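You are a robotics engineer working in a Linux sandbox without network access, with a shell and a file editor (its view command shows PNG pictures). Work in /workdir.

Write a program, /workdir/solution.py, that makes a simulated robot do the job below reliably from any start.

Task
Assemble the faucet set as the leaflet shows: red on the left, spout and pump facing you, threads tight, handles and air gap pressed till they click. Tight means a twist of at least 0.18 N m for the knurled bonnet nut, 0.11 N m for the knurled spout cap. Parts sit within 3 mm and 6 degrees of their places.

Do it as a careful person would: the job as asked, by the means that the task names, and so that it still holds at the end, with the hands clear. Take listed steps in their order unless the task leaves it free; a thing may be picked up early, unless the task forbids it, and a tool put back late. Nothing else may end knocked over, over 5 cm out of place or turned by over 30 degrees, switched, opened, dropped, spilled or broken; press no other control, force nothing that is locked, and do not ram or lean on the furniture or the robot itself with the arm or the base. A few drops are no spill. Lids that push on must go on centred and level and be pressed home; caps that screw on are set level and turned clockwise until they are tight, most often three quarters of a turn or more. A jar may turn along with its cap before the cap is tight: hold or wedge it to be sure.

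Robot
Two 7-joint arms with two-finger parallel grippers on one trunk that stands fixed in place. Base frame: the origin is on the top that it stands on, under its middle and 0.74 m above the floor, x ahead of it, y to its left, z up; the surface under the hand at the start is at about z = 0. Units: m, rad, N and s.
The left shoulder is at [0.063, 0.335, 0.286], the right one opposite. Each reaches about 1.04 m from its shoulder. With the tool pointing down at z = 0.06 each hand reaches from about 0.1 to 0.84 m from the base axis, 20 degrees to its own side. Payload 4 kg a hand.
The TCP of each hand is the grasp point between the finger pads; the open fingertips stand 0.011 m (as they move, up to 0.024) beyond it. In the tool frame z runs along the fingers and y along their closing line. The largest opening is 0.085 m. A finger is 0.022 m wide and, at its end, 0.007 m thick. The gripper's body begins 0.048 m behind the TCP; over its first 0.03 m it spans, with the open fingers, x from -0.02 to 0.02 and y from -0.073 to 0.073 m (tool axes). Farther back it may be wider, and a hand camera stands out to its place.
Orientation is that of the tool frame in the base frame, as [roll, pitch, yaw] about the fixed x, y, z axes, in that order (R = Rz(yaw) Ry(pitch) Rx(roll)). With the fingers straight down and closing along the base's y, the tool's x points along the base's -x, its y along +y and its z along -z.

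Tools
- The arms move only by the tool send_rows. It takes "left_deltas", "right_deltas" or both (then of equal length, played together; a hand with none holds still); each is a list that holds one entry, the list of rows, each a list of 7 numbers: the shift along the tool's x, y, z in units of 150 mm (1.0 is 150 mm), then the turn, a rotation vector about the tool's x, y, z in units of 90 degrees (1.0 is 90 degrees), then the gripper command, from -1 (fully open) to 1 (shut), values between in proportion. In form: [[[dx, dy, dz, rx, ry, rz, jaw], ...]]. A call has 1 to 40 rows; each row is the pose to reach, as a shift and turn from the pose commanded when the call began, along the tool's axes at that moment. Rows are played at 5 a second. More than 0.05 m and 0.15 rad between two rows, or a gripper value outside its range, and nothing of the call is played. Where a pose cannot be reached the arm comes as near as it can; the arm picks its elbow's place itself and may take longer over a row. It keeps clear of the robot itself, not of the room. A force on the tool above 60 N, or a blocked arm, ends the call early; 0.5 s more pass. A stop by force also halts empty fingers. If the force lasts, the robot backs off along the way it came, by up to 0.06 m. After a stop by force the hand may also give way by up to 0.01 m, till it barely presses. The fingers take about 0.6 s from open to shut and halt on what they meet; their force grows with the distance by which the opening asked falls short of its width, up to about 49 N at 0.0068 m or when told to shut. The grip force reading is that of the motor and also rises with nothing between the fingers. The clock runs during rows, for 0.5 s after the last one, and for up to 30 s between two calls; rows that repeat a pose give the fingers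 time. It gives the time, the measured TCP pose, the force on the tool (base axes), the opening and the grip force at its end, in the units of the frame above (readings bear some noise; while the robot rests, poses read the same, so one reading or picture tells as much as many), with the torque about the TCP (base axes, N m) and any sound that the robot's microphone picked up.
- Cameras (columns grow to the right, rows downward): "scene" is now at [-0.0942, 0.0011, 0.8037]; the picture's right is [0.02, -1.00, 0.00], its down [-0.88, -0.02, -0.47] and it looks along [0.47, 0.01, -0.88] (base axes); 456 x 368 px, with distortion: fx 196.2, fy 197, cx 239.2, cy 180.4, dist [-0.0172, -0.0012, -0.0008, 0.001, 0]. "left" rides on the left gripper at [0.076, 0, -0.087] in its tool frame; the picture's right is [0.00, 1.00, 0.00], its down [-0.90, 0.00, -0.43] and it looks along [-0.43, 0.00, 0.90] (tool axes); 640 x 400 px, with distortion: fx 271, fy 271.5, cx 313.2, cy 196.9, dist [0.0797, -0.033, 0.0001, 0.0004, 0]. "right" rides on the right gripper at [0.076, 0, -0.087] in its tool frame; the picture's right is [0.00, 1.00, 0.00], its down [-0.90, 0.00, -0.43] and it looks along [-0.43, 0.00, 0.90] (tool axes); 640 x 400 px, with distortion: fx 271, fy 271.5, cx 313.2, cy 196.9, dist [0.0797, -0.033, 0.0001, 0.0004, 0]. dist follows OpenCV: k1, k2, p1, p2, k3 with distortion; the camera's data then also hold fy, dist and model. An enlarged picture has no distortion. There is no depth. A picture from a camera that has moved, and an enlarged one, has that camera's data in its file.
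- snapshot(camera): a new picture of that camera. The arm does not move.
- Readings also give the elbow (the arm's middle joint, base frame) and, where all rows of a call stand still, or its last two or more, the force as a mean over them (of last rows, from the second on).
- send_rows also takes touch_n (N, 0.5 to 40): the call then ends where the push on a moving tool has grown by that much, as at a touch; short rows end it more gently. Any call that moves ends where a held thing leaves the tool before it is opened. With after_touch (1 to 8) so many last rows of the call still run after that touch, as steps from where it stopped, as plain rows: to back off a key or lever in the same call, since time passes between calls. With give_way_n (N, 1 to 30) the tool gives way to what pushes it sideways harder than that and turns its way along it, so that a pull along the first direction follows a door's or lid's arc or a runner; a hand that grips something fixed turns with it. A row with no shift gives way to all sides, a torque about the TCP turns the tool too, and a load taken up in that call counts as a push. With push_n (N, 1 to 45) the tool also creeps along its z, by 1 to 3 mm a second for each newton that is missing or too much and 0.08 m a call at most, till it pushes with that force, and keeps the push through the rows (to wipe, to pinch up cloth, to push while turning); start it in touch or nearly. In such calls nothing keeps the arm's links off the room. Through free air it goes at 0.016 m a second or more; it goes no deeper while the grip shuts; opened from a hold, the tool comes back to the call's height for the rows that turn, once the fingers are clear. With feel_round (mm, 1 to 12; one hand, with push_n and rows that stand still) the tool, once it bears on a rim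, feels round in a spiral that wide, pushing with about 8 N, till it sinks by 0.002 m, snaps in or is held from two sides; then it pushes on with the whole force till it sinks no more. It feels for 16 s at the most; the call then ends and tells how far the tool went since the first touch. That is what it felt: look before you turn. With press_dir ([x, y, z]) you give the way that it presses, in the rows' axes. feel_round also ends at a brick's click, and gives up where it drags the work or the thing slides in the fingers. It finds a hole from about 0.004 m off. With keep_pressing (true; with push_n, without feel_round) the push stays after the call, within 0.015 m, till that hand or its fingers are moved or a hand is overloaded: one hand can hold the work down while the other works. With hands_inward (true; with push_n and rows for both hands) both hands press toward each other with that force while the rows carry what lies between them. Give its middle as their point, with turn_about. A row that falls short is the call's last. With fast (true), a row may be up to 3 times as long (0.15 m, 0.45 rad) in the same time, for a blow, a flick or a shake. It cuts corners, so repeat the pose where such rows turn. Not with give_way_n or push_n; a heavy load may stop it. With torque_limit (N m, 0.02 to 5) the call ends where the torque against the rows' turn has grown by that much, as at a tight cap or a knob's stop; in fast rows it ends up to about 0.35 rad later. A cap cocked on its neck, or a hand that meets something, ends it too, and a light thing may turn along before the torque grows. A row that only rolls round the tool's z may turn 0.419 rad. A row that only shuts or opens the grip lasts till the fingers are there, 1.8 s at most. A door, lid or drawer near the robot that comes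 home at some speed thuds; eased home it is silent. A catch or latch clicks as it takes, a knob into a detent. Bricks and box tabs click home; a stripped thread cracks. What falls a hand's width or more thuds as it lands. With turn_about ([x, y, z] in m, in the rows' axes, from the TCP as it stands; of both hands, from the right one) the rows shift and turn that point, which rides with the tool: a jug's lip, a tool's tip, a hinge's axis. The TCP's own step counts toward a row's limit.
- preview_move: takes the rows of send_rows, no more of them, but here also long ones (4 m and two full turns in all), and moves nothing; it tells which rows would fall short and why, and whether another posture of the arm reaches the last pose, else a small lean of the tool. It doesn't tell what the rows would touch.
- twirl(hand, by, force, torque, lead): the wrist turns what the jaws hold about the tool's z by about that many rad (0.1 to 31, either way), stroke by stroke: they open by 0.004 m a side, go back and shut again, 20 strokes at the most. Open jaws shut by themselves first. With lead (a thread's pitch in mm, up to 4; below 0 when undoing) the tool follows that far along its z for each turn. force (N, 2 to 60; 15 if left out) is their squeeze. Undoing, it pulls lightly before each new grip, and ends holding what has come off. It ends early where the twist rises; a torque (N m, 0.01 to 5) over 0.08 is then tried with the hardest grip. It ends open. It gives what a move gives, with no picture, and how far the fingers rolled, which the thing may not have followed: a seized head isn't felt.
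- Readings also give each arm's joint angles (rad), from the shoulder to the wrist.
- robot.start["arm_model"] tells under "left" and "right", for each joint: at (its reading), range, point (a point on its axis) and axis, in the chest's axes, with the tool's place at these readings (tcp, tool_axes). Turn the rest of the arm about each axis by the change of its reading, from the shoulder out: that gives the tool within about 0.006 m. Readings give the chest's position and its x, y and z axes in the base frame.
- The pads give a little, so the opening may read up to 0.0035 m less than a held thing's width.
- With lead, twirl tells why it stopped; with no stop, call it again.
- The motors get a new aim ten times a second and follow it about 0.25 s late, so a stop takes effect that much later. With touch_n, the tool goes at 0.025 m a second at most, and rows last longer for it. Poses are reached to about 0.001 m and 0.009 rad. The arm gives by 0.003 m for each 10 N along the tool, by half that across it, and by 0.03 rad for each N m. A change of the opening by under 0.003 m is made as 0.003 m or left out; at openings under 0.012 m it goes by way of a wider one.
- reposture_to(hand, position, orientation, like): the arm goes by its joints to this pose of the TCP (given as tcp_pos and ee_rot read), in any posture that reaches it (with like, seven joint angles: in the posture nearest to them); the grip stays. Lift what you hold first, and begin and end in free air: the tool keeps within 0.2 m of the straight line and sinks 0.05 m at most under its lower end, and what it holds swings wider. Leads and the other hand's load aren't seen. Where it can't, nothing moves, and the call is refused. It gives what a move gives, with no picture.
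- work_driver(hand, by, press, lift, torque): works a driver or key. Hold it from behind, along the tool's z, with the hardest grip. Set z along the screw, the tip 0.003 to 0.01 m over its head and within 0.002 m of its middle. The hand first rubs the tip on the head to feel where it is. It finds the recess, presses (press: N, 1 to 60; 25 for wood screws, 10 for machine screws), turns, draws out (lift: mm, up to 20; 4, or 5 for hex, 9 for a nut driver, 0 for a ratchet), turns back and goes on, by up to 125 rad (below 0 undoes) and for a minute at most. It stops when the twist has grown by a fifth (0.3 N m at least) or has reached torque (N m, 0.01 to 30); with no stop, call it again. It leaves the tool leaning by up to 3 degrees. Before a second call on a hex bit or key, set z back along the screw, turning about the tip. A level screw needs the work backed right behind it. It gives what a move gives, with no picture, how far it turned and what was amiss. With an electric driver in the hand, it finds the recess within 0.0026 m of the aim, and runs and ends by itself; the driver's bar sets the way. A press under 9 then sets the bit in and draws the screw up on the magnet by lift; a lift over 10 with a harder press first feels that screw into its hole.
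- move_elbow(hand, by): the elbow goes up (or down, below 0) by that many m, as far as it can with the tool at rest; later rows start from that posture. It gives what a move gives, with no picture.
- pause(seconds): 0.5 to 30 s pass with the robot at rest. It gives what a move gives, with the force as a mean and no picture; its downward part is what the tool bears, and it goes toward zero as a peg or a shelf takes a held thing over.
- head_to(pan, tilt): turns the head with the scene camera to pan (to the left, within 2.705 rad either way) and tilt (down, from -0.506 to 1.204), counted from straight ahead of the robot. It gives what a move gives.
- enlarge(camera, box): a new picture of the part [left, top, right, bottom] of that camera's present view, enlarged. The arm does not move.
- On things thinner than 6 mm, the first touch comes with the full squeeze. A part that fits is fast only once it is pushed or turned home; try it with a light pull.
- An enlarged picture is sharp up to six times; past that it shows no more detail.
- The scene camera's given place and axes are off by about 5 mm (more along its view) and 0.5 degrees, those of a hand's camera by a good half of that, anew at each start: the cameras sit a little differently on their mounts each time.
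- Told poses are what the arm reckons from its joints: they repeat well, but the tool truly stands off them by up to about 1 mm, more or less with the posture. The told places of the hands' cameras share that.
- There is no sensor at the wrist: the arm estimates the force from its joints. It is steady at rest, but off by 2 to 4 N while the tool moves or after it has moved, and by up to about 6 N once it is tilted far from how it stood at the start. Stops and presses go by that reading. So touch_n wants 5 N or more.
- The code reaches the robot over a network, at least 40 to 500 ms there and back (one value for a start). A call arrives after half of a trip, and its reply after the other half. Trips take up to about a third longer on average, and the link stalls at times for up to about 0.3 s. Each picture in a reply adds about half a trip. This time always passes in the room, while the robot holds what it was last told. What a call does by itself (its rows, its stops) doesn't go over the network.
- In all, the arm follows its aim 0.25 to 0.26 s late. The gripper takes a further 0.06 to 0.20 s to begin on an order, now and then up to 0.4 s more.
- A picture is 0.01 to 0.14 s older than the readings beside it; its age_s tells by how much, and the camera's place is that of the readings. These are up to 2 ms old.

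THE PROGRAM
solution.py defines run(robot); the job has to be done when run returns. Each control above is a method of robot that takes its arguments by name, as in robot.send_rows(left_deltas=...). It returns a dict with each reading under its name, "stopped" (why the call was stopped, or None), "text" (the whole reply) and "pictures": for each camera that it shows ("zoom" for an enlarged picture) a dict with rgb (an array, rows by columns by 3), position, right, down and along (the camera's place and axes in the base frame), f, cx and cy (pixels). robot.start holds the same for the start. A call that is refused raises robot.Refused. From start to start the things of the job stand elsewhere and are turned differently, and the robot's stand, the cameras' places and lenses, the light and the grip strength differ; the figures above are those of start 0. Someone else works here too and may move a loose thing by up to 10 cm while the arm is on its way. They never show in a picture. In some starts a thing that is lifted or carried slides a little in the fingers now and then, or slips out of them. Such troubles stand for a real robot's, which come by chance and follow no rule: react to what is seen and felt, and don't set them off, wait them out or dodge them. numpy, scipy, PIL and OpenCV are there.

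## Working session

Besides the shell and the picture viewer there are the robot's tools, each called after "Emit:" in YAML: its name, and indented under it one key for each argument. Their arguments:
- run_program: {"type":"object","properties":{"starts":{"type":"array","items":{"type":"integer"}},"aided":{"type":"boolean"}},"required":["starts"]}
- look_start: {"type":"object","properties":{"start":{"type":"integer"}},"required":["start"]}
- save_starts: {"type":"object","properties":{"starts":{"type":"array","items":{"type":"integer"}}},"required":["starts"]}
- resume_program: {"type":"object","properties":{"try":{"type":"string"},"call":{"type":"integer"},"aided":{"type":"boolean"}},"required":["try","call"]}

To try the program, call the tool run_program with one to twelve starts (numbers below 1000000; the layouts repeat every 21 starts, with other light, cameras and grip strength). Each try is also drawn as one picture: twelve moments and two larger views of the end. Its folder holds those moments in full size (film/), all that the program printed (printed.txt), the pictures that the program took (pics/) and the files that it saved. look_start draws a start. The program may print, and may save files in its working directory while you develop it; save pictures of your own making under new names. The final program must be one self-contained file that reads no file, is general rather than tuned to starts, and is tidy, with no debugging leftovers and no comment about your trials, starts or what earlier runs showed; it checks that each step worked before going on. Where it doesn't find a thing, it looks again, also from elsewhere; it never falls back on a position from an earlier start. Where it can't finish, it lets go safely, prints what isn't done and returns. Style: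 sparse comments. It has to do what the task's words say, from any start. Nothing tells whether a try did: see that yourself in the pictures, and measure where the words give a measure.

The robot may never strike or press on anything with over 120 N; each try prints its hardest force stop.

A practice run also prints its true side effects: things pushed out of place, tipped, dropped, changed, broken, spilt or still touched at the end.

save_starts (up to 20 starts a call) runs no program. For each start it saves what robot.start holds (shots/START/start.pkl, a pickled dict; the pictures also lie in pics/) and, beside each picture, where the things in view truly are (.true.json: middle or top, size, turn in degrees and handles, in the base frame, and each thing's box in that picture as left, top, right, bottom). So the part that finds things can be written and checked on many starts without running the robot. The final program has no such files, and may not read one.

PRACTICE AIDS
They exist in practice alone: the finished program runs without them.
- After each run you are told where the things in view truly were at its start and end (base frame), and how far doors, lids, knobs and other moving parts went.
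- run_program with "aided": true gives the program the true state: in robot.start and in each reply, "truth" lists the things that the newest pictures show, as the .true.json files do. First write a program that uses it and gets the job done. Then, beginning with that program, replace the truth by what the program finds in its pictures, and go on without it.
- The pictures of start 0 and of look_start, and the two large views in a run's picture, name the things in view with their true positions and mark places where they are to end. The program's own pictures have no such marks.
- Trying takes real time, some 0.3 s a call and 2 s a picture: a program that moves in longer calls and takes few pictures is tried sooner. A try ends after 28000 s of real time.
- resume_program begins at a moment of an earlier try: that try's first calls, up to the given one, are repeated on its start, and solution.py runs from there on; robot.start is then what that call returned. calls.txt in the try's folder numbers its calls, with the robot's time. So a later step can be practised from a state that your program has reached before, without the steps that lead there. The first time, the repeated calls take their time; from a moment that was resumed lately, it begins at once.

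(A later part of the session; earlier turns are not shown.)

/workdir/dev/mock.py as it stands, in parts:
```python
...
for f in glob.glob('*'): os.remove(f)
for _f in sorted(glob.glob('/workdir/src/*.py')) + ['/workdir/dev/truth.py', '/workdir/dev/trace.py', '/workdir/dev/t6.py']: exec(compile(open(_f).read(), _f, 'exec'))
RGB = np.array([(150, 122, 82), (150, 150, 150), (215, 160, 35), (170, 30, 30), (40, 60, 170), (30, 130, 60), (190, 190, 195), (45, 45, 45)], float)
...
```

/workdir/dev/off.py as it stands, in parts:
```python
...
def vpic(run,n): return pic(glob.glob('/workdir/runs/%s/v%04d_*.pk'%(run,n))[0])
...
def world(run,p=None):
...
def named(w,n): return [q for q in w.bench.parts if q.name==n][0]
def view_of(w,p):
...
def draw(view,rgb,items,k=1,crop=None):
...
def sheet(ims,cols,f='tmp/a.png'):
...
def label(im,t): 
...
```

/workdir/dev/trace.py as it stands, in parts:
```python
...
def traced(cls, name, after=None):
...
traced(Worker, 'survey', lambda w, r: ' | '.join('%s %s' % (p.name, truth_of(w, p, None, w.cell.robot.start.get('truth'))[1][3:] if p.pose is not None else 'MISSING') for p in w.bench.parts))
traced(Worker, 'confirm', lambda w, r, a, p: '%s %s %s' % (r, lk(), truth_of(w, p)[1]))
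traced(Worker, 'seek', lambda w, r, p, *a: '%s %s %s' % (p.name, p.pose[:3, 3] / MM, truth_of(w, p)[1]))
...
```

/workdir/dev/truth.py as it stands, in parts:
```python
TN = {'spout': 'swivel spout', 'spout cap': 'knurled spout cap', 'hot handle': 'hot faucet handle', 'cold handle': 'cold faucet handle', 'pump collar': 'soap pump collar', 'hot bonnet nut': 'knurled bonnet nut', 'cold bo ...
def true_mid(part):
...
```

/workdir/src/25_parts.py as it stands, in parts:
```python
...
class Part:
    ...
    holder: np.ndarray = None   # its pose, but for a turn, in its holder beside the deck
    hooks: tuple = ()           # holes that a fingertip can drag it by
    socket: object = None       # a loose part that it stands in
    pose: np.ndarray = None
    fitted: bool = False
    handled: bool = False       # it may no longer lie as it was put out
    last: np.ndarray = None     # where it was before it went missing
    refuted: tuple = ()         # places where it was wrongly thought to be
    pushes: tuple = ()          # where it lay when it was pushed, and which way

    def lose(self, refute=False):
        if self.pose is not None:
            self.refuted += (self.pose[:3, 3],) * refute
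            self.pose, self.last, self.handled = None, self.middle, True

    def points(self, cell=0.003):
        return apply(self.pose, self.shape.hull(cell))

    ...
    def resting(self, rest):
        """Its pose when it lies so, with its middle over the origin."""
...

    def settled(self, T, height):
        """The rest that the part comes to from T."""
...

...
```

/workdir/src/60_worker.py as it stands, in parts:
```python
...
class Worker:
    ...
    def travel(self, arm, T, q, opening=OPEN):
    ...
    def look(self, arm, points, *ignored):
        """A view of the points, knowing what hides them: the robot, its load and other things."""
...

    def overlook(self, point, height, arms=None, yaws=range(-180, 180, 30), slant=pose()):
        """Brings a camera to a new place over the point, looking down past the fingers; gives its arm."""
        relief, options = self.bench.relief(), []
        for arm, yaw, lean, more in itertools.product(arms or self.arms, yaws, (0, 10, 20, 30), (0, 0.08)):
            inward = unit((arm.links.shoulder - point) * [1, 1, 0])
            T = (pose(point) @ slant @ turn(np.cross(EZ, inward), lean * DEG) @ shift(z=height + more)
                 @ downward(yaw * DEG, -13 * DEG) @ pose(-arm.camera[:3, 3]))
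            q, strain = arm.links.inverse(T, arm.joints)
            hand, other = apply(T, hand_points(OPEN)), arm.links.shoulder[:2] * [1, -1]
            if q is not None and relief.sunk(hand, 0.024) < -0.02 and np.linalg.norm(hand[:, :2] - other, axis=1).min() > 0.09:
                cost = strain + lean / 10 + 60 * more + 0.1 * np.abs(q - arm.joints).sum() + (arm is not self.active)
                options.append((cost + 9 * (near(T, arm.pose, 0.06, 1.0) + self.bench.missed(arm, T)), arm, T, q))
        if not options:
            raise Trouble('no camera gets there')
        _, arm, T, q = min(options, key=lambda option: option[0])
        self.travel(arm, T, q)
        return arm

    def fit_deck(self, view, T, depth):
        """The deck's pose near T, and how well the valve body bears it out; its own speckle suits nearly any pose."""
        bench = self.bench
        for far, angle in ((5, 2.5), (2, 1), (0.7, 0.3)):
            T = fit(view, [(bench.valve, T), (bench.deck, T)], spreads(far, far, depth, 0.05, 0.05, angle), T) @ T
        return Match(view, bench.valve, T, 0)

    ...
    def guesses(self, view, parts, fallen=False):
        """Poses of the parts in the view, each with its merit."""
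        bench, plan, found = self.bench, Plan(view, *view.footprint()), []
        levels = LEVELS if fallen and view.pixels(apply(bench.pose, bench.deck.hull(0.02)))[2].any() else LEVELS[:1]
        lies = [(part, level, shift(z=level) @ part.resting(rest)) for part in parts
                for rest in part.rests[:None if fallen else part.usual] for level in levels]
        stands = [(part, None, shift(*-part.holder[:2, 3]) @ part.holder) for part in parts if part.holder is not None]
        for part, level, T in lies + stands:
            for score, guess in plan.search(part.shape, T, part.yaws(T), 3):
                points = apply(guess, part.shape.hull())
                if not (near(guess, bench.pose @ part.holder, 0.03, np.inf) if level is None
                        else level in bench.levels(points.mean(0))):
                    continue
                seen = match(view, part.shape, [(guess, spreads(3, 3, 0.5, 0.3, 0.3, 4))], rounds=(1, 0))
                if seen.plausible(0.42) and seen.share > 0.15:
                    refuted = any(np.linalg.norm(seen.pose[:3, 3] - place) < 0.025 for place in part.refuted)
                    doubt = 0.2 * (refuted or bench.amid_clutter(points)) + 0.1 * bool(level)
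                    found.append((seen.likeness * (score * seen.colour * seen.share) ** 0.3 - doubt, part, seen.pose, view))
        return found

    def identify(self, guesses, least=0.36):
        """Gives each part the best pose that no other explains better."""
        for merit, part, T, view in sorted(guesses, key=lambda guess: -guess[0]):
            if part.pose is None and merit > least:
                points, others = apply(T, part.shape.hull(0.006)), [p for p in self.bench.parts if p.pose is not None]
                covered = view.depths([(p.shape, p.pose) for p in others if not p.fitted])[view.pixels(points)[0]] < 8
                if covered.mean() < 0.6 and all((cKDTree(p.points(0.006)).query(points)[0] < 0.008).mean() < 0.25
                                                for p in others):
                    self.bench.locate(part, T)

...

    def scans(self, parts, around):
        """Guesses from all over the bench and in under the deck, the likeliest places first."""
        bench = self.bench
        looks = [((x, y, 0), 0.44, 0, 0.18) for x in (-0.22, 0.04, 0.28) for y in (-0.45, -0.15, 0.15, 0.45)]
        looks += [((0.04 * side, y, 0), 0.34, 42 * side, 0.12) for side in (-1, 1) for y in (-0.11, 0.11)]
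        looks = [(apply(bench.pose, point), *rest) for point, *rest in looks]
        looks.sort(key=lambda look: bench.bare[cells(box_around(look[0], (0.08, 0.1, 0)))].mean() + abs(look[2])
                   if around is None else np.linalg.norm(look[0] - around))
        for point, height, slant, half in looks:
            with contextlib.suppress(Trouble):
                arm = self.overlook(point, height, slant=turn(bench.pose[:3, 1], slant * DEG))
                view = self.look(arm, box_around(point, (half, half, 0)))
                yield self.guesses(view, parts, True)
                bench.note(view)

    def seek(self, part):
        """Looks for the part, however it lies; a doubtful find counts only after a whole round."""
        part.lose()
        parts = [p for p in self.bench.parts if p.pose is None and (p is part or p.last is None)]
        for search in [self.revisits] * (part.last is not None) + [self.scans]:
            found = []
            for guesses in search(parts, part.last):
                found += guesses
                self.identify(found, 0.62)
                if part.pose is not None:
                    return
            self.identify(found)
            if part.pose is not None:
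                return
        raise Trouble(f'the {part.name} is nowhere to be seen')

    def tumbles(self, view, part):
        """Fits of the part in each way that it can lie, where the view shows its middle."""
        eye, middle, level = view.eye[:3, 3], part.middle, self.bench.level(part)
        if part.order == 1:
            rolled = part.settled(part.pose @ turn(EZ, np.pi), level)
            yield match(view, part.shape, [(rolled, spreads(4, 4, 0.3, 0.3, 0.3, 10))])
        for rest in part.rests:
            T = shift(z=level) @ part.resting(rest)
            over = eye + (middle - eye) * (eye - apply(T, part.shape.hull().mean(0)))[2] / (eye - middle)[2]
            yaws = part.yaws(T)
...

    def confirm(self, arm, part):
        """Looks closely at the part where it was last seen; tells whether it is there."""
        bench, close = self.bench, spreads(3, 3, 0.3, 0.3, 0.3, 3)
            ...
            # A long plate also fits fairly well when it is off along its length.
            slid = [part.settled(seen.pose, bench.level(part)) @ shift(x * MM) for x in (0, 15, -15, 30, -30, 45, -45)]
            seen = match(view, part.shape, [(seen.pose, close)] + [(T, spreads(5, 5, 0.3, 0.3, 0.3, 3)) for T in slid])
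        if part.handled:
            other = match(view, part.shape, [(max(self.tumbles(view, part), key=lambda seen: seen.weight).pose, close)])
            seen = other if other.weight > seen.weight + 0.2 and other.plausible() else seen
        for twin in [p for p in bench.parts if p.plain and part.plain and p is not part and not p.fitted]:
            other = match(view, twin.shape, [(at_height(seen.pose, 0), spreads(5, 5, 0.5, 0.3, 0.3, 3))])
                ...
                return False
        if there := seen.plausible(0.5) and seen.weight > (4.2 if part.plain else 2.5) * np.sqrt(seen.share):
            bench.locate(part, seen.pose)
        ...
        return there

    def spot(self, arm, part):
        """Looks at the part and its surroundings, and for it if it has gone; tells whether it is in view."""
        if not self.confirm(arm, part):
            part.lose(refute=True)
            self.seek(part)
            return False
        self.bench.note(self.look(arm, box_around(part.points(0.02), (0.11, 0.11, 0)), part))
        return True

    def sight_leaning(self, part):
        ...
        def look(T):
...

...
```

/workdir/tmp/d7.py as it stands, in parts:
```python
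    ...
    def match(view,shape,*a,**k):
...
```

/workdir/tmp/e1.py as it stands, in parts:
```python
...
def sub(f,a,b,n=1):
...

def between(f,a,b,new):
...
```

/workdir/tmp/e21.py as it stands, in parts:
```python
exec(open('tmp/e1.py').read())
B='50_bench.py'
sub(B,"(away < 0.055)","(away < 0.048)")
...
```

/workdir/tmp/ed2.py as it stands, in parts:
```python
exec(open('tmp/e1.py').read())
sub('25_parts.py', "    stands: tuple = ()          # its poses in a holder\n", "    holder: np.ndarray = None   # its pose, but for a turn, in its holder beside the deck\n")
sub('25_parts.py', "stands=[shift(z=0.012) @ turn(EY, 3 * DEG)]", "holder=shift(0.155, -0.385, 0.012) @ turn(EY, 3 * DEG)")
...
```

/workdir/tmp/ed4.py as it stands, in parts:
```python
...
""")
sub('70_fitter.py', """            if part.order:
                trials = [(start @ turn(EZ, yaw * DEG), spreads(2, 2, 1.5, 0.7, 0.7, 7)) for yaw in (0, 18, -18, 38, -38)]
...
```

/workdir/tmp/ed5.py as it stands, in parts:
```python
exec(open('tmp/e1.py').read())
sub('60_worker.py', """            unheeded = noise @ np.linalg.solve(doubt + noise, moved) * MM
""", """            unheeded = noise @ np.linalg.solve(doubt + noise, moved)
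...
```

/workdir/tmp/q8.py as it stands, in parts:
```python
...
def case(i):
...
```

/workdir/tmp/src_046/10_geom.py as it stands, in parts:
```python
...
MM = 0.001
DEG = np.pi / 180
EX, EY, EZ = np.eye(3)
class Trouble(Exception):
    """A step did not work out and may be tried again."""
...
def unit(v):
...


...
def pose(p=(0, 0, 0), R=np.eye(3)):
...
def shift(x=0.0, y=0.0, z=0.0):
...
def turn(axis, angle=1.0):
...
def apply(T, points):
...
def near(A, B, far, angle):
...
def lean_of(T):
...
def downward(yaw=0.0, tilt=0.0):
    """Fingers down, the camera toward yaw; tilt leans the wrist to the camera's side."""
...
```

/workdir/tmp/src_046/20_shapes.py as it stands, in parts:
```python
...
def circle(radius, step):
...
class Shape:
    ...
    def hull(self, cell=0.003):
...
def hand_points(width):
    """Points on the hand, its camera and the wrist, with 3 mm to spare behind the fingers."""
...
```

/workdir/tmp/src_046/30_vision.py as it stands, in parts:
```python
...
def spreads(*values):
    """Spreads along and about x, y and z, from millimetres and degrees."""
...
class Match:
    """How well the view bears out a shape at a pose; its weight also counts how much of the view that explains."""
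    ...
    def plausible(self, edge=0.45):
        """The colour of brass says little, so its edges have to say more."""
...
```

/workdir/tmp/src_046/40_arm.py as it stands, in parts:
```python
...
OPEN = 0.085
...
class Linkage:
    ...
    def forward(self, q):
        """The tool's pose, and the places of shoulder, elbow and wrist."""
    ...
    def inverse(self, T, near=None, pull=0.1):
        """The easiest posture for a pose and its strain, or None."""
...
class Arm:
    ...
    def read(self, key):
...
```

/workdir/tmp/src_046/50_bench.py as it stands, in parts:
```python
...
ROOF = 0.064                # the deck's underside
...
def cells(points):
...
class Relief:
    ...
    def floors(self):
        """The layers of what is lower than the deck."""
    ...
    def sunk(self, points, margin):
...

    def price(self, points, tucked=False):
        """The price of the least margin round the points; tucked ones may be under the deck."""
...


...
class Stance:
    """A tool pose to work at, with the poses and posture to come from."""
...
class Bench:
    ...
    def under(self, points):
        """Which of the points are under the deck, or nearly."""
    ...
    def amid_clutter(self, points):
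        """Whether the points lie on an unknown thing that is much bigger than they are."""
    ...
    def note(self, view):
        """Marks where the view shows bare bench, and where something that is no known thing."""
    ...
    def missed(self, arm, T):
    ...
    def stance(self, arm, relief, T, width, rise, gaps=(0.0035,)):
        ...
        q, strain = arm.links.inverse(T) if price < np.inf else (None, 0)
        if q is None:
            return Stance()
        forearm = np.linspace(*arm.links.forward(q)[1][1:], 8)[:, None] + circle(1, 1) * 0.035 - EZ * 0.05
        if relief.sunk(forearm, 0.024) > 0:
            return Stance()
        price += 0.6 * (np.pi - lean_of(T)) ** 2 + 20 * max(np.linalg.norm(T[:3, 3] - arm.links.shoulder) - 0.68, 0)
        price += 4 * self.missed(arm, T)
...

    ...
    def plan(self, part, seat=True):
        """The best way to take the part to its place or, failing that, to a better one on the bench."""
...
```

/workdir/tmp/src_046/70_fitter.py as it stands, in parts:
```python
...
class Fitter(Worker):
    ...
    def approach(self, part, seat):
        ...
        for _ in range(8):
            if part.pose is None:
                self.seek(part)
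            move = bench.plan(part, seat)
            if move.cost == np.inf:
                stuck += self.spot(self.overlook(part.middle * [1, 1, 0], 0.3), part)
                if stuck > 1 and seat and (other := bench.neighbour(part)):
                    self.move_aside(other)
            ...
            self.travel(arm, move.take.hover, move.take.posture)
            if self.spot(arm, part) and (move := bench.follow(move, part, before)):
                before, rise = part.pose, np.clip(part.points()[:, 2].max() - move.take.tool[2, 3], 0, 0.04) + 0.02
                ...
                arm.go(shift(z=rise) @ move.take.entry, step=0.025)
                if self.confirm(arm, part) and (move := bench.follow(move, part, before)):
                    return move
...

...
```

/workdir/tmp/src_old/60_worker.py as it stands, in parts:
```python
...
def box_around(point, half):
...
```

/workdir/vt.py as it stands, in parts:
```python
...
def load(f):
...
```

```bash
cd /workdir && python3 - <<'E'
exec(open('tmp/e1.py').read())
sub('25_parts.py','''            self.refuted += (self.pose[:3, 3],) * refute
            self.pose, self.last, self.handled = None, self.middle, True
''','''            self.refuted += (self.middle,) * refute
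            self.pose, self.last, self.handled = None, self.middle, True

    def refutals(self, T):
        middle = apply(T, self.shape.hull().mean(0))
        return sum(np.linalg.norm(middle - place) < 0.025 for place in self.refuted)
''')
sub('50_bench.py','''    def price(self, points, tucked=False):''','''    def hides(self, points, eye):
        """The share of the points that is hidden from the eye."""
        rays = points + unit(eye - points) * np.arange(0.008, 0.2, 0.003)[:, None, None]
        at, z = cells(rays), rays[..., 2]
        return ((self.layers[1][at] > z) & ((self.floors[1][at] > z) | (z > ROOF))).any(0).mean()

    def meets_forearm(self, arm, q):
        forearm = np.linspace(*arm.links.forward(q)[1][1:], 8)[:, None] + circle(1, 1) * 0.035 - EZ * 0.05
        return self.sunk(forearm, 0.024) > 0

    def price(self, points, tucked=False):''')
sub('50_bench.py','''        if q is None:
            return Stance()
        forearm = np.linspace(*arm.links.forward(q)[1][1:], 8)[:, None] + circle(1, 1) * 0.035 - EZ * 0.05
        if relief.sunk(forearm, 0.024) > 0:
            return Stance()
''','''        if q is None or relief.meets_forearm(arm, q):
            return Stance()
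''')
between('60_worker.py','    def overlook(self','    def fit_deck(','''    def overlook(self, point, height, arms=None, yaws=range(-180, 180, 30), slants=()):
        """Brings a camera to a new place over the point, or onto one of some priced lines of sight; gives its arm."""
        relief, least, best = self.bench.relief(), np.inf, None
        for arm in arms or self.arms:
            inward, other = unit((arm.links.shoulder - point) * [1, 1, 0]), arm.links.shoulder[:2] * [1, -1]
            leans = slants or [(lean / 10, turn(np.cross(EZ, inward), lean * DEG)) for lean in (0, 10, 20, 30)]
            for (price, lean), yaw, more in itertools.product(leans, yaws, (0, 0.08)):
                T = pose(point) @ lean @ shift(z=height + more) @ downward(yaw * DEG, -13 * DEG) @ pose(-arm.camera[:3, 3])
                q, strain = arm.links.inverse(T, arm.joints) if price < least else (None, 0)
                if q is None:
                    continue
                cost = price + strain + 60 * more + 0.1 * np.abs(q - arm.joints).sum() + (arm is not self.active)
                cost += 9 * (near(T, arm.pose, 0.06, 1.0) + self.bench.missed(arm, T))
                hand = apply(T, hand_points(OPEN))
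                if (cost < least and relief.sunk(hand, 0.024) < -0.02 and not relief.meets_forearm(arm, q)
                        and np.linalg.norm(hand[:, :2] - other, axis=1).min() > 0.09):
                    least, best = cost, (arm, T, q)
        if best is None:
            raise Trouble('no camera gets there')
        self.travel(*best)
        return best[0]

    def peer(self, points, without=None):
        """Brings a camera to a new place from which the points are in plain sight; gives its arm."""
        relief, middle, far, slants = self.bench.relief(without), points.mean(0), 0.28, []
        cameras = np.array([apply(arm.pose, arm.camera[:3, 3]) for arm in self.arms])
        for slant in [pose()] + [turn(axis, angle * DEG) for angle in (15, 30, 45, 58) for axis in circle(1, 0.52)]:
            eye = middle + far * slant[:3, 2]
            stale = np.linalg.norm(cameras - eye, axis=1).min() < 0.09
            slants.append((25 * relief.hides(points, eye) + 5 * lean_of(slant) + 4 * stale, slant))
        return self.overlook(middle, far, slants=sorted(slants, key=lambda option: option[0]))

''')
sub('60_worker.py','''                    refuted = any(np.linalg.norm(seen.pose[:3, 3] - place) < 0.025 for place in part.refuted)
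                    doubt = 0.2 * (refuted or bench.amid_clutter(points)) + 0.1 * bool(level)
''','''                    doubt = 0.2 * bench.amid_clutter(points) + 0.1 * bool(level)
''')
sub('60_worker.py','''        for merit, part, T, view in sorted(guesses, key=lambda guess: -guess[0]):
''','''        guesses = [(merit - 0.2 * part.refutals(T), part, T, view) for merit, part, T, view in guesses]
        for merit, part, T, view in sorted(guesses, key=lambda guess: -guess[0]):
''')
between('60_worker.py','    def scans(self','    def confirm(self','''    def scans(self, parts, around):
        """Guesses from all over the bench and in under the deck, the likeliest places first."""
        bench = self.bench
        spots = [(x, y, 0) for x in (-0.22, 0.04, 0.28) for y in (-0.45, -0.15, 0.15, 0.45)]
        spots += [(x, y, 0.01) for x in (-0.035, 0.035) for y in (-0.2, -0.08, 0.04, 0.18)]
        for spot in sorted(apply(bench.pose, spots), key=lambda spot: np.linalg.norm(spot - around) if around is not None
                           else bench.bare[cells(box_around(spot, (0.08, 0.1, 0)))].mean() + bench.under(spot)):
            with contextlib.suppress(Trouble):
                hidden = bench.under(spot)
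                arm = self.peer(spot + circle(0.02, 0.005)) if hidden else self.overlook(spot, 0.44)
                view = self.look(arm, box_around(spot, np.array([1, 1, 0]) * (0.09 if hidden else 0.18)))
                yield self.guesses(view, parts, True)
                bench.note(view)

    def examine(self, part):
        """Tells whether one of two close looks bears the part out."""
        with contextlib.suppress(Trouble):
            return any(self.confirm(self.peer(part.points(0.008), part), part) for _ in range(2))
        return False

    def look_into(self, part, guesses, least):
        """Examines the best guesses one by one; tells whether the part was among them."""
        for _ in range(6):
            self.identify(guesses, least)
            if part.pose is None or self.examine(part):
                break
            part.lose(refute=True)
        return part.pose is not None

    def seek(self, part):
        """Looks for the part, however it lies; doubtful finds wait for the end of a round."""
        part.lose()
        around, parts = part.last, [p for p in self.bench.parts if p.pose is None and (p is part or p.last is None)]
        for search in [self.revisits] * (around is not None) + [self.scans]:
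            found = []
            for guesses in search(parts, around):
                found += guesses
                if self.look_into(part, found, 0.62):
                    return
            if self.look_into(part, found, 0.3):
                return
        part.last, part.refuted = around, ()
        raise Trouble(f'the {part.name} is nowhere to be seen')

    def tumbles(self, view, part, spread):
        """Fits of the part in each way that it can lie, where the view shows its middle."""
        eye, middle, level = view.eye[:3, 3], part.middle, self.bench.level(part)
        if part.order == 1:
            yield match(view, part.shape, [(part.settled(part.pose @ turn(EZ, np.pi), level), spread)])
        for rest in part.rests:
            T = shift(z=level) @ part.resting(rest)
            over = eye + (middle - eye) * (eye - apply(T, part.shape.hull().mean(0)))[2] / (eye - middle)[2]
            yaws = part.yaws(T)
            for yaw in yaws[::len(yaws) // 14 + 1]:
                yield match(view, part.shape, [(shift(*over[:2]) @ turn(EZ, yaw) @ T, spread)])

''')
sub('60_worker.py','''        if part.handled:
            other = match(view, part.shape, [(max(self.tumbles(view, part), key=lambda seen: seen.weight).pose, close)])
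            seen = other if other.weight > seen.weight + 0.2 and other.plausible() else seen
''','''        # A fallen part may lie in another way, or lean on something.
        for spread, margin in [(spreads(4, 4, 0.3, 0.3, 0.3, 10), 0.2), (spreads(6, 6, 4, 12, 12, 12), 1)] * part.handled:
            other = match(view, part.shape, [(max(self.tumbles(view, part, spread), key=lambda seen: seen.weight).pose, close)])
            seen = other if other.weight > seen.weight + margin and other.plausible() else seen
            if seen.edge > 0.7:
                break
''')
sub('60_worker.py','''        if not self.confirm(arm, part):
            part.lose(refute=True)
            self.seek(part)
            return False
        self.bench.note(self.look(arm, box_around(part.points(0.02), (0.11, 0.11, 0)), part))
        return True
''','''        if self.confirm(arm, part):
            self.bench.note(self.look(arm, box_around(part.points(0.02), (0.11, 0.11, 0)), part))
            return True
        if not (part.handled and self.examine(part)):
            part.lose(refute=True)
            self.seek(part)
        return False
''')
sub('70_fitter.py','''            if part.pose is None:
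                self.seek(part)
            move = bench.plan(part, seat)
            if move.cost == np.inf:
                stuck += self.spot(self.overlook(part.middle * [1, 1, 0], 0.3), part)
''','''            if part.pose is None or bench.under(part.middle) and not self.examine(part):
                self.seek(part)
            move, hidden = bench.plan(part, seat), bench.under(part.middle)
            if move.cost == np.inf:
                stuck += self.spot(self.peer(part.points(0.008), part), part)
''')
sub('70_fitter.py',"            if self.spot(arm, part) and (move","            if (hidden or self.spot(arm, part)) and (move")
sub('70_fitter.py',"                if self.confirm(arm, part) and (move","                if (hidden or self.confirm(arm, part)) and (move")
E
cat > tmp/r1.py <<'E'
import os; os.environ['OMP_NUM_THREADS']='1'
exec(open('dev/off.py').read())
from multiprocessing import Pool
import re
def cases():
    out=[]
    for lg in sorted(glob.glob('runs/0[2-4]?_start*/log.txt')):
        run=lg.split('/')[1]; sought=False
        if int(run[:3])<25: continue
        for l in open(lg):
            if ' seek ' in l[:24]: sought=True
            if ' approach ' in l[:28]: sought=False
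            m=re.match(r'(\d+) t\d+ confirm (\w+)',l)
            if m and sought and os.path.exists('runs/%s/v%04d_confirm.pk'%(run,int(m[1]))): out.append((run,int(m[1]),m[2]))
    return out
def one(c):
    run,n,was=c; p=vpic(run,n); w=world(run,p); part=named(w,p['ignored'][0]); part.handled=True; v=view_of(w,p); w.look=lambda *a: v
    l=[t for t in p['truth'] or [] if t['name']==TN.get(part.name,part.name)]
    err=lambda: min([np.linalg.norm(apply(part.pose,true_mid(part))-t['centre'])/MM for t in l] or [999])
    e0=err(); t0=time.process_time(); r=w.confirm(None,part)
    t=min(l,key=lambda t:np.linalg.norm(apply(part.pose,true_mid(part))-t['centre'])) if l else {'tilt':-1}
    return run,n,part.name,was,bool(r),round(e0),round(err()),round(lean_of(part.pose)/DEG),t['tilt'],round(time.process_time()-t0,1)
if __name__=='__main__':
    C=cases(); print(len(C))
    with Pool(2) as P: res=P.map(one,C,2)
    pickle.dump(res,open('tmp/r1.pk','wb'))
    for r in res:
        if str(r[4])!=r[3] or (r[4] and (r[6]>6 or abs(r[7]-r[8])>12)) or (not r[4] and r[5]<30): print(*r)
    print('true',sum(r[4] for r in res),'time',np.percentile([r[-1] for r in res],[50,90,100]))
E
time python3 tmp/r1.py
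```

```text
263
041_start165 757 soap pump False False 23 23 0 180 4.8
041_start165 824 soap pump True True 447 444 98 180 5.4
041_start165 829 soap pump True True 446 413 90 180 5.0
041_start165 865 soap pump True True 447 453 90 180 4.8
041_start165 871 soap pump True True 453 408 90 180 4.2
041_start165 941 soap pump False True 461 457 90 180 4.9
041_start165 1005 soap pump True True 68 15 161 180 5.0
041_start165 1010 soap pump True True 89 43 170 180 4.8
041_start165 1015 soap pump True True 54 51 180 180 2.5
041_start165 1020 soap pump True True 55 49 90 180 4.9
041_start165 1025 soap pump True True 49 50 90 180 4.8
041_start165 1030 soap pump True True 50 50 90 180 4.9
041_start165 1168 soap pump False False 27 27 0 180 5.1
041_start165 1231 soap pump False True 79 52 180 180 2.6
041_start165 1308 soap pump False True 692 689 70 180 5.1
041_start165 1376 soap pump False True 462 460 102 180 6.2
041_start165 1499 soap pump False True 49 1 180 180 2.5
041_start165 1610 soap pump True True 72 87 180 180 5.1
043_start0 514 soap pump True True 1 60 90 90 2.5
043_start13 440 soap pump True True 30 11 117 124 5.5
043_start13 445 soap pump True True 15 7 119 124 2.5
043_start13 550 soap pump True True 823 831 90 130 5.8
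043_start13 588 soap pump False True 55 32 180 130 3.5
043_start13 677 soap pump True True 34 9 122 130 5.3
043_start13 681 soap pump True True 32 18 120 130 5.1
043_start20 653 pump collar False True 10 2 69 69 3.4
043_start4 529 pump collar True True 11 13 69 36 1.9
043_start4 705 soap pump True True 181 179 90 105 6.1
043_start4 779 soap pump False True 809 827 77 68 5.2
043_start4 943 soap pump True True 1229 1238 90 76 6.0
046_start184 571 pump collar False False 12 12 0 180 1.2
046_start184 781 pump collar False False 2 2 180 180 0.7
046_start184 1346 pump collar False False 24 24 0 180 1.8
046_start186 152 deck plate True True 74 73 0 0 3.4
046_start186 157 deck plate True False 123 123 0 0 3.3
046_start186 166 deck plate False True 97 46 0 0 3.5
true 208 time [2.5 5.1 6.2]
real	6m22.663s
user	12m34.869s
sys	0m1.972s
```

```bash
cd /workdir && cat > tmp/r2.py <<'E'
exec(open('tmp/r1.py').read().split('def one')[0])
_pl=Match.plausible; LAST=[]
def pl(s,e=0.45):
    if e==0.5: LAST.append(s)
    return _pl(s,e)
Match.plausible=pl
def one(c):
    run,n,was=c; p=vpic(run,n); w=world(run,p); part=named(w,p['ignored'][0]); part.handled=True; v=view_of(w,p); w.look=lambda *a: v
    l=[t for t in p['truth'] or [] if t['name']==TN.get(part.name,part.name)]; LAST.clear()
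    r=w.confirm(None,part)
    if not LAST: return None
    s=LAST[-1]; d=[np.linalg.norm(apply(s.pose,true_mid(part))-t['centre'])/MM for t in l]
    return dict(run=run,n=n,name=part.name,ok=bool(r),err=min(d or [999]),lean=lean_of(s.pose)/DEG,tilt=l[np.argmin(d)]['tilt'] if l else -1,e=s.edge,c=s.colour,s=s.share,w=s.weight,im=draw(v,p['rgb'],[(part.shape,s.pose)],1,200),low=apply(s.pose,part.shape.hull())[:,2].min()/MM)
if __name__=='__main__':
    with Pool(2) as P: res=[r for r in P.map(one,cases(),2) if r]
    pickle.dump(res,open('tmp/r2.pk','wb'))
E
python3 tmp/r2.py; cat > tmp/r3.py <<'E'
exec(open('dev/off.py').read())
R=pickle.load(open('tmp/r2.pk','rb'))
for n in sorted({r['name'].replace('hot ','').replace('cold ','') for r in R}):
    for good in (1,0):
        X=np.array([[r['e'],r['c'],r['w']] for r in R if r['name'].endswith(n) and (r['err']<20)==good and r['ok']])
        if len(X): print(n,'good' if good else 'BAD',len(X),*np.percentile(X,[0,10,50,100],axis=0).T)
sheet([label(r['im'],'%d e%.2f c%.2f w%.1f z%.0f'%(r['err'],r['e'],r['c'],r['w'],r['low'])) for r in R if r['ok'] and r['err']>=20],8)
E
python3 tmp/r3.py
```

```text
air gap cap good 4 [0.92 0.92 0.94 0.95] [0.95 0.95 0.96 0.97] [7.32 7.37 7.55 7.63]
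air gap cover good 5 [0.94 0.95 0.97 0.98] [0.99 0.99 1.   1.  ] [ 7.93  8.    8.39 10.08]
bonnet nut good 14 [0.89 0.9  0.93 0.96] [0.8  0.92 0.96 0.98] [6.   6.48 8.55 9.43]
deck plate good 9 [0.76 0.76 0.84 0.89] [0.89 0.94 0.99 1.  ] [ 7.13  7.7   9.29 11.07]
deck plate BAD 2 [0.6  0.6  0.6  0.61] [0.75 0.75 0.76 0.78] [5.5  5.52 5.6  5.69]
handle good 10 [0.81 0.87 0.91 0.93] [0.94 0.95 0.98 1.  ] [6.23 7.17 8.56 9.41]
pump collar good 26 [0.71 0.86 0.94 0.98] [0.95 0.99 1.   1.  ] [ 5.35  5.69  8.28 10.  ]
soap pump good 106 [0.66 0.8  0.88 0.95] [0.71 0.9  0.98 1.  ] [ 3.51  6.28  7.85 10.66]
soap pump BAD 20 [0.52 0.54 0.64 0.83] [0.3  0.54 0.84 1.  ] [2.14 2.51 3.88 6.82]
spout good 2 [0.85 0.85 0.88 0.9 ] [0.97 0.97 0.97 0.97] [8.09 8.17 8.48 8.88]
spout cap good 10 [0.85 0.91 0.94 0.96] [0.96 0.97 0.99 1.  ] [5.18 6.44 7.71 8.62]
```

View /workdir/tmp/a.png

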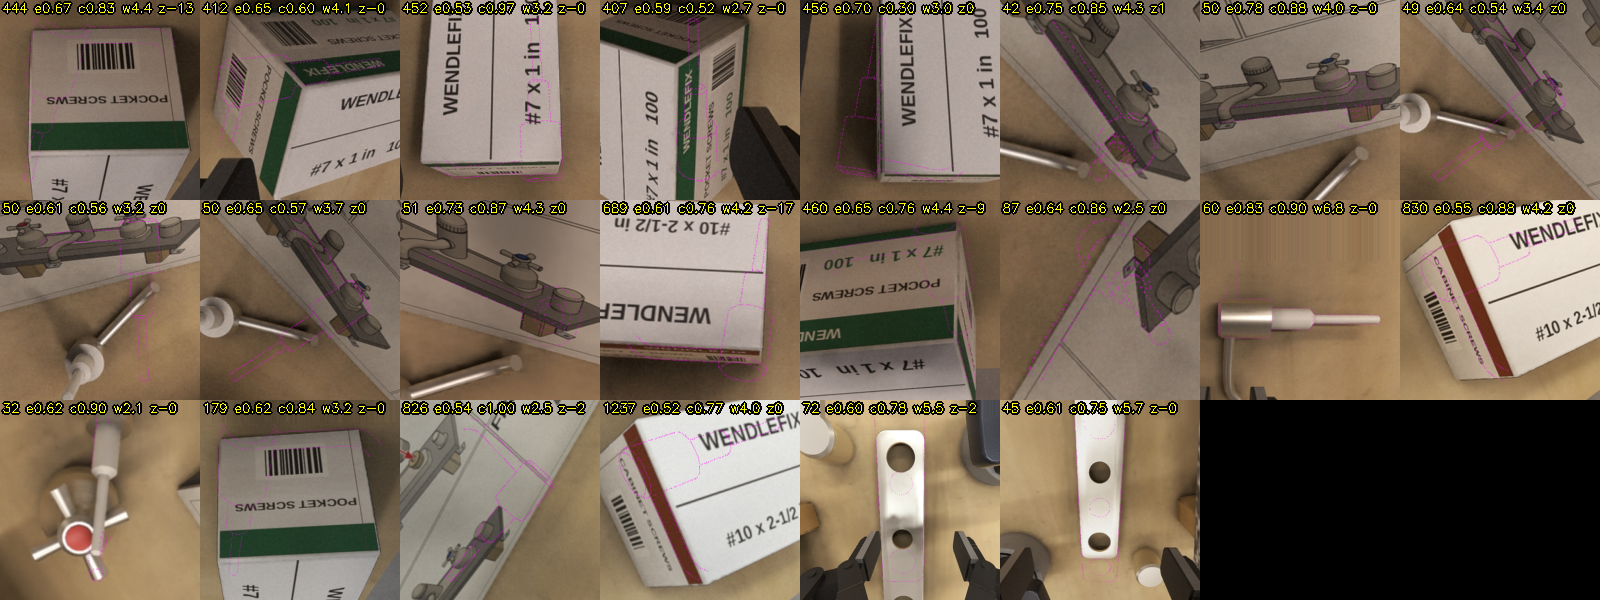

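```bash
cd /workdir && cat > tmp/r4.py <<'E'
exec(open('dev/off.py').read())
import re,collections
R=pickle.load(open('tmp/r2.pk','rb'))
for r in R:
    if r['err']<20 and r['w']/np.sqrt(r['s']+1e-3)<5.6: print(r['run'],r['n'],r['name'],r['ok'],'err %.0f lean %.0f/%s e%.2f c%.2f s%.2f w%.1f'%(r['err'],r['lean'],r['tilt'],r['e'],r['c'],r['s'],r['w']))
W=collections.defaultdict(list)
for lg in sorted(glob.glob('runs/0[1-4]?_start*/log.txt')):
    run=lg.split('/')[1]
    if int(run[:3])<19: continue
    for l in open(lg):
        m=re.match(r'(\d+) t\d+ confirm True like (\S+) (\S+) (\S+) w(\S+) .*err\[(.*)\] lean (\d+)',l)
        f=m and 'runs/%s/v%04d_confirm.pk'%(run,int(m[1]))
        if m and np.linalg.norm(np.array(m[6].split(),float))<5 and os.path.exists(f) and float(m[2])>.6:
            W[pickle.load(open(f,'rb'))['ignored'][0].replace('hot ','').replace('cold ','')+(' lying' if int(m[7])>45 else '')].append(float(m[5])/np.sqrt(float(m[4])))
for k,v in sorted(W.items()): print(k,len(v),np.percentile(v,[0,2,10,50]))
E
python3 tmp/r4.py
```

```text
037_start147 659 pump collar True err 3 lean 90/90 e0.80 c1.00 s1.00 w5.5
041_start165 1005 soap pump True err 15 lean 161/180 e0.66 c0.78 s1.00 w3.5
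041_start165 1128 soap pump False err 11 lean 180/180 e0.58 c0.49 s1.00 w2.3
041_start165 1499 soap pump True err 1 lean 180/180 e0.76 c1.00 s1.00 w5.1
043_start1 150 pump collar True err 2 lean 90/90 e0.85 c1.00 s1.00 w5.4
043_start1 156 pump collar True err 2 lean 90/90 e0.88 c1.00 s1.00 w5.5
043_start13 681 soap pump True err 18 lean 120/130 e0.68 c0.88 s0.93 w4.0
044_start11 167 soap pump True err 1 lean 180/180 e0.72 c1.00 s1.00 w4.7
045_start168 344 spout cap True err 1 lean 0/0 e0.93 c0.96 s1.00 w5.2
046_start184 571 pump collar False err 5 lean 0/180 e0.00 c0.00 s0.00 w-0.1
air gap cap 163 [6.4  7.   7.52 8.4 ]
air gap cover 151 [5.6 7.1 8.  8.9]
air gap cover lying 33 [3.4  3.63 4.45 6.6 ]
bonnet nut 327 [6.2 6.9 7.3 8.4]
bonnet nut lying 7 [4.5  4.68 5.4  6.7 ]
cartridge 309 [7.3  7.4  7.71 8.5 ]
cartridge lying 2 [6.9  6.92 7.02 7.5 ]
deck plate 208 [6.63 7.21 8.01 9.36]
handle 324 [6.8  7.65 8.2  9.4 ]
handle lying 10 [6.3  6.46 7.11 8.21]
pump collar 209 [7.3 8.3 8.9 9.9]
pump collar lying 56 [5.4  5.42 6.15 7.65]
soap pump 32 [7.64 7.66 7.97 8.98]
soap pump lying 797 [4.   5.96 6.9  8.3 ]
spout 156 [7.44 7.78 8.34 9.07]
spout cap 170 [4.3  4.98 5.9  7.5 ]
spout cap lying 3 [4.9  4.92 4.98 5.3 ]
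```

```bash
cd /workdir && python3 - <<'E'
exec(open('tmp/e1.py').read())
sub('25_parts.py','''    pushes: tuple = ()  ''','''    searches: int = 0           # how often it was sought in vain
    pushes: tuple = ()  ''')
sub('60_worker.py','''    def examine(self, part):''','''    def examine(self, part, least=0.0):''')
sub('60_worker.py','''part), part) for _ in range(2))''','''part), part, least) for _ in range(2))''')
sub('60_worker.py','''            if part.pose is None or self.examine(part):''','''            if part.pose is None or self.examine(part, 4.6 - part.searches):''')
sub('60_worker.py','''        part.last, part.refuted = around, ()''','''        part.last, part.refuted, part.searches = around, (), part.searches + 1''')
sub('60_worker.py','''    def confirm(self, arm, part):
        """Looks closely at the part where it was last seen; tells whether it is there."""''','''    def confirm(self, arm, part, least=0.0):
        """Looks closely at the part where it was last seen; tells whether it is there, with at least that weight."""''')
sub('60_worker.py','''seen.weight > (4.2 if part.plain else 2.5) * np.sqrt(seen.share):''','''seen.weight > max(least, 4.2 if part.plain else 2.5) * np.sqrt(seen.share):''')
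sub('60_worker.py','''            slid = [part.settled(seen.pose, bench.level(part)) @ shift(x * MM) for x in (0, 15, -15, 30, -30, 45, -45)]
''','''            slid = [part.settled(seen.pose, bench.level(part)) @ shift(x * MM) for x in range(-105, 106, 15)]
''')
s=open('dev/trace.py').read()
s=s.replace("traced(Worker, 'confirm', lambda w, r, a, p:","traced(Worker, 'peer', lambda w, a, P, *x: '%s slant %.0f at %s' % (a.name, np.arccos(unit(apply(a.pose, a.camera[:3, 3]) - P.mean(0))[2]) / DEG, (P.mean(0) - w.F) / MM))\ntraced(Worker, 'confirm', lambda w, r, a, p, *x:")
open('dev/trace.py','w').write(s)
E
sed -n 70,120p dev/trace.py; cat dev/mock.py | head -30
cat > tmp/r5.py <<'E'
exec(open('tmp/q8.py').read().split('if __name__')[0])
for i in range(0,60,2):
    w,part,xy,rest,run=case(i); b=w.bench; got=[]
    w.travel=lambda arm,T,q: got.append((arm,T,q)); t=time.process_time()
    try: w.peer(part.points(.008),part)
    except Trouble: print(i,'none'); continue
    arm,T,q=got[0]; eye=(T@arm.camera)[:3,3]; d=unit(eye-part.middle)
    print(i,part.name,(xy/MM).round(),arm.name,'slant %.0f az %.0f hidden %.2f strain %.1f'%(np.arccos(d[2])/DEG,np.arctan2(d[1],d[0])/DEG,b.relief(part).hides(part.points(.008),eye),arm.links.inverse(T,q)[1]),'%.1fs'%(time.process_time()-t))
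E
python3 tmp/r5.py
```

```text
    finally:
        if M: off = inv(w.bench.place(p)) @ M[-1].pose; say(w.cell.n, 'inspect', r, lk(), 'off', off[:3, 3] / MM, 'lean %.1f yaw %.1f' % (lean_of(off) / DEG, yaw_of(off) / DEG), true_at(w, p))
Fitter.inspect = inspect
_sl = Worker.sight_load
def sight_load(w, a):
    h = a.held; M.clear()
    try: _sl(w, a)
    finally:
        D = a.held @ inv(h); c = apply(h, a.load.shape.hull().mean(0))
        say(w.cell.n, 'load w%.1f moved %s %s ' % (a.width / MM, (apply(D, c) - c) / MM, rotvec(D) / DEG), lk(), truth_of(w, a.load)[1])
Worker.sight_load = sight_load
_acall = Arm.call
def acall(a, name, aim=None, **k):
    before = a.pose
    try: return _acall(a, name, aim, **k)
    finally:
        if name == 'twirl' or 'push_n' in k or ('touch_n' in k and sys._getframe(4).f_code.co_name in ('sink', 'press')):
            say('   ', 'twirl' if name == 'twirl' else 'push' if 'push_n' in k else 'feel', 'went', (a.pose - before)[:3, 3] / MM, 'tip %.1f' % ((a.pose[2, 3] - tip_reach(max(a.width, 0))) / MM),
                'foot %.1f' % ((a.pose @ a.held)[2, 3] / MM) if a.load else '', 'F', a.read('wrist_force'), a.read('wrist_torque') * 100)
Arm.call = acall
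_inst = Fitter.install
def install(w, part):
    w.job = part.name; say('=====', part.name, 'real %.0f' % (time.time() - T0))
    try: _inst(w, part)
    except Trouble as e: say('!!!!!', w.cell.n, part.name, e); raise
Fitter.install = install
def begin(robot):
    w = Fitter(robot); w.F = np.zeros(3)
    if robot.start.get('truth'): w.F = true_parts([], robot.start['truth'])[:3, 3]
    return w

_persist = Fitter.persist
def persist(w, name, step, *a):
    def guarded(*a):
        try: return step(*a)
        except Trouble: raise
        except Exception: say(traceback.format_exc()); print('BUG', traceback.format_exc()[-200:]); raise Trouble('bug')
    return _persist(w, name, guarded, *a)
Fitter.persist = persist

traced(Worker, 'sight_leaning', lambda w, r, p: 'None' if r is None else truth_of(w, p, r)[1])
traced(Fitter, 'guide', lambda w, r, p, *g: truth_of(w, p)[1])
"""A crude kinematic stand-in for the robot, to catch Python errors. usage: mock.py layout [fault ...]"""
import sys, os, json, pickle, glob, time
os.makedirs('/workdir/tmp/mock', exist_ok=True); os.chdir('/workdir/tmp/mock')
for f in glob.glob('*'): os.remove(f)
for _f in sorted(glob.glob('/workdir/src/*.py')) + ['/workdir/dev/truth.py', '/workdir/dev/trace.py', '/workdir/dev/t6.py']: exec(compile(open(_f).read(), _f, 'exec'))
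RGB = np.array([(150, 122, 82), (150, 150, 150), (215, 160, 35), (170, 30, 30), (40, 60, 170), (30, 130, 60), (190, 190, 195), (45, 45, 45)], float)
class Mock:
    class Refused(Exception): pass
    def __init__(s, n, faults):
        s.start = pickle.load(open(f'/workdir/shots/{n}/start.pkl', 'rb')); s.faults = faults
        for p in s.start['pictures'].values(): p['rgb'] = np.full_like(p['rgb'], (170, 140, 95))
        s.c = Cell(s); s.b = Bench(s.c.arms); s.r = {k: v for k, v in s.start.items() if k != 'pictures'}; s.c.reading = s.r
        th = list({(t['name'], tuple(t['centre'])): t for cam in ('scene', 'left', 'right') for t in json.load(open(f'/workdir/shots/{n}/pics/000_{cam}.true.json'))['things']}.values())
        s.b.pose = true_parts(s.b.parts, th); s.A = {a.name: a for a in s.c.arms}; s.eye = eye_of(s.start['pictures']['scene']); s.carried = 0
    def out(s, text='', stopped=None, **k): s.r['time_s'] += 1; return dict(s.r, text=text, stopped=stopped, **k)
    def put(s, a, T, q=None):
        q = a.links.inverse(T, a.joints, 1.0)[0] if q is None else q
        if q is not None: s.r[a.name + '_joint angles'] = q
        s.r[a.name + '_tcp_pos'] = T[:3, 3]; s.r[a.name + '_ee_rot'] = Rotation.from_matrix(T[:3, :3]).as_euler('xyz'); a.aim = T
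        if a.load: a.load.pose = T @ a.held
    def settle(s, p):
        pl = s.b.place(p)
        if np.linalg.norm((p.pose - pl)[:2, 3]) < .008 and lean_of(p.pose) < .1: p.pose = s.b.seated(p, 0 if p.fitted else p.stands_off * MM)
        else: p.pose = shift(z=-p.points(.001)[:, 2].min()) @ p.pose
    def jaw(s, a, w):
        if a.load and w > a.width + .002: p, a.load = a.load, None; s.settle(p)
        if not a.load and w < a.width:
            for p in s.b.parts:
                P = apply(inv(a.pose), p.points(.001)); P = P[(abs(P[:, 0]) < .011) & (abs(P[:, 2] - tip_reach(a.width / 2) + .018) < .018) & (abs(P[:, 1]) < a.width / 2)]
                if len(P) > 5 and np.ptp(P[:, 1]) > w:
0 hot cartridge [31. 20.] right slant 45 az -31 hidden 0.13 strain 0.0 0.6s
2 cold bonnet nut [-32. -92.] left slant 45 az -180 hidden 0.00 strain 0.4 0.6s
4 hot handle [60.  5.] right slant 30 az -0 hidden 0.14 strain 0.0 0.6s
6 pump collar [  5. -71.] left slant 58 az -179 hidden 0.32 strain 1.1 0.5s
8 hot cartridge [-48. -59.] right slant 30 az -179 hidden 0.00 strain 0.0 0.5s
10 cold bonnet nut [ 46. -34.] left slant 30 az -0 hidden 0.08 strain 0.0 0.6s
12 hot handle [-11. -21.] left slant 58 az -150 hidden 0.48 strain 0.2 0.5s
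14 pump collar [ 45. -63.] right slant 58 az -60 hidden 0.05 strain 0.0 0.6s
16 hot cartridge [  9. -32.] right slant 58 az 180 hidden 0.19 strain 1.8 0.6s
18 cold bonnet nut [64. 29.] left slant 15 az 0 hidden 0.04 strain 0.0 0.7s
20 hot handle [-30. -18.] left slant 45 az -150 hidden 0.45 strain 0.7 0.7s
22 pump collar [ -6. 222.] left slant 30 az 60 hidden 0.00 strain 0.0 0.6s
24 hot cartridge [-23. -43.] left slant 58 az -151 hidden 0.00 strain 1.0 0.6s
26 cold bonnet nut [43. 22.] right slant 58 az -60 hidden 0.00 strain 0.0 0.8s
28 hot handle [-61. -78.] left slant 45 az -180 hidden 0.00 strain 0.3 1.0s
30 pump collar [-36. -32.] left slant 58 az -150 hidden 0.00 strain 0.2 0.9s
32 hot cartridge [-46.  33.] left slant 45 az -150 hidden 0.00 strain 0.0 1.1s
34 cold bonnet nut [-67. 170.] right slant 15 az 150 hidden 0.00 strain 0.0 0.8s
36 hot handle [25.  5.] right slant 45 az -30 hidden 0.62 strain 0.0 0.9s
38 pump collar [  -2. -114.] right slant 58 az -180 hidden 0.20 strain 0.6 0.8s
40 hot cartridge [ 26. 193.] left slant 58 az 60 hidden 0.00 strain 0.0 0.9s
42 cold bonnet nut [ 37. -28.] right slant 45 az -30 hidden 0.00 strain 0.0 0.8s
44 hot handle [ 28. -79.] right slant 45 az -30 hidden 0.46 strain 0.0 0.6s
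46 pump collar [37.  5.] left slant 45 az 30 hidden 0.08 strain 0.0 0.5s
48 hot cartridge [-15.  44.] right slant 58 az -180 hidden 0.00 strain 0.7 0.6s
50 cold bonnet nut [-36.  67.] right slant 45 az -150 hidden 0.01 strain 0.1 0.7s
52 hot handle [-26. -11.] right slant 58 az 150 hidden 0.41 strain 2.2 0.7s
54 pump collar [-38.   8.] left slant 58 az -149 hidden 0.08 strain 0.4 0.6s
56 hot cartridge [  31. -220.] left slant 30 az -31 hidden 0.00 strain 0.0 0.8s
58 cold bonnet nut [-49.  12.] left slant 45 az -149 hidden 0.00 strain 0.1 0.6s
```

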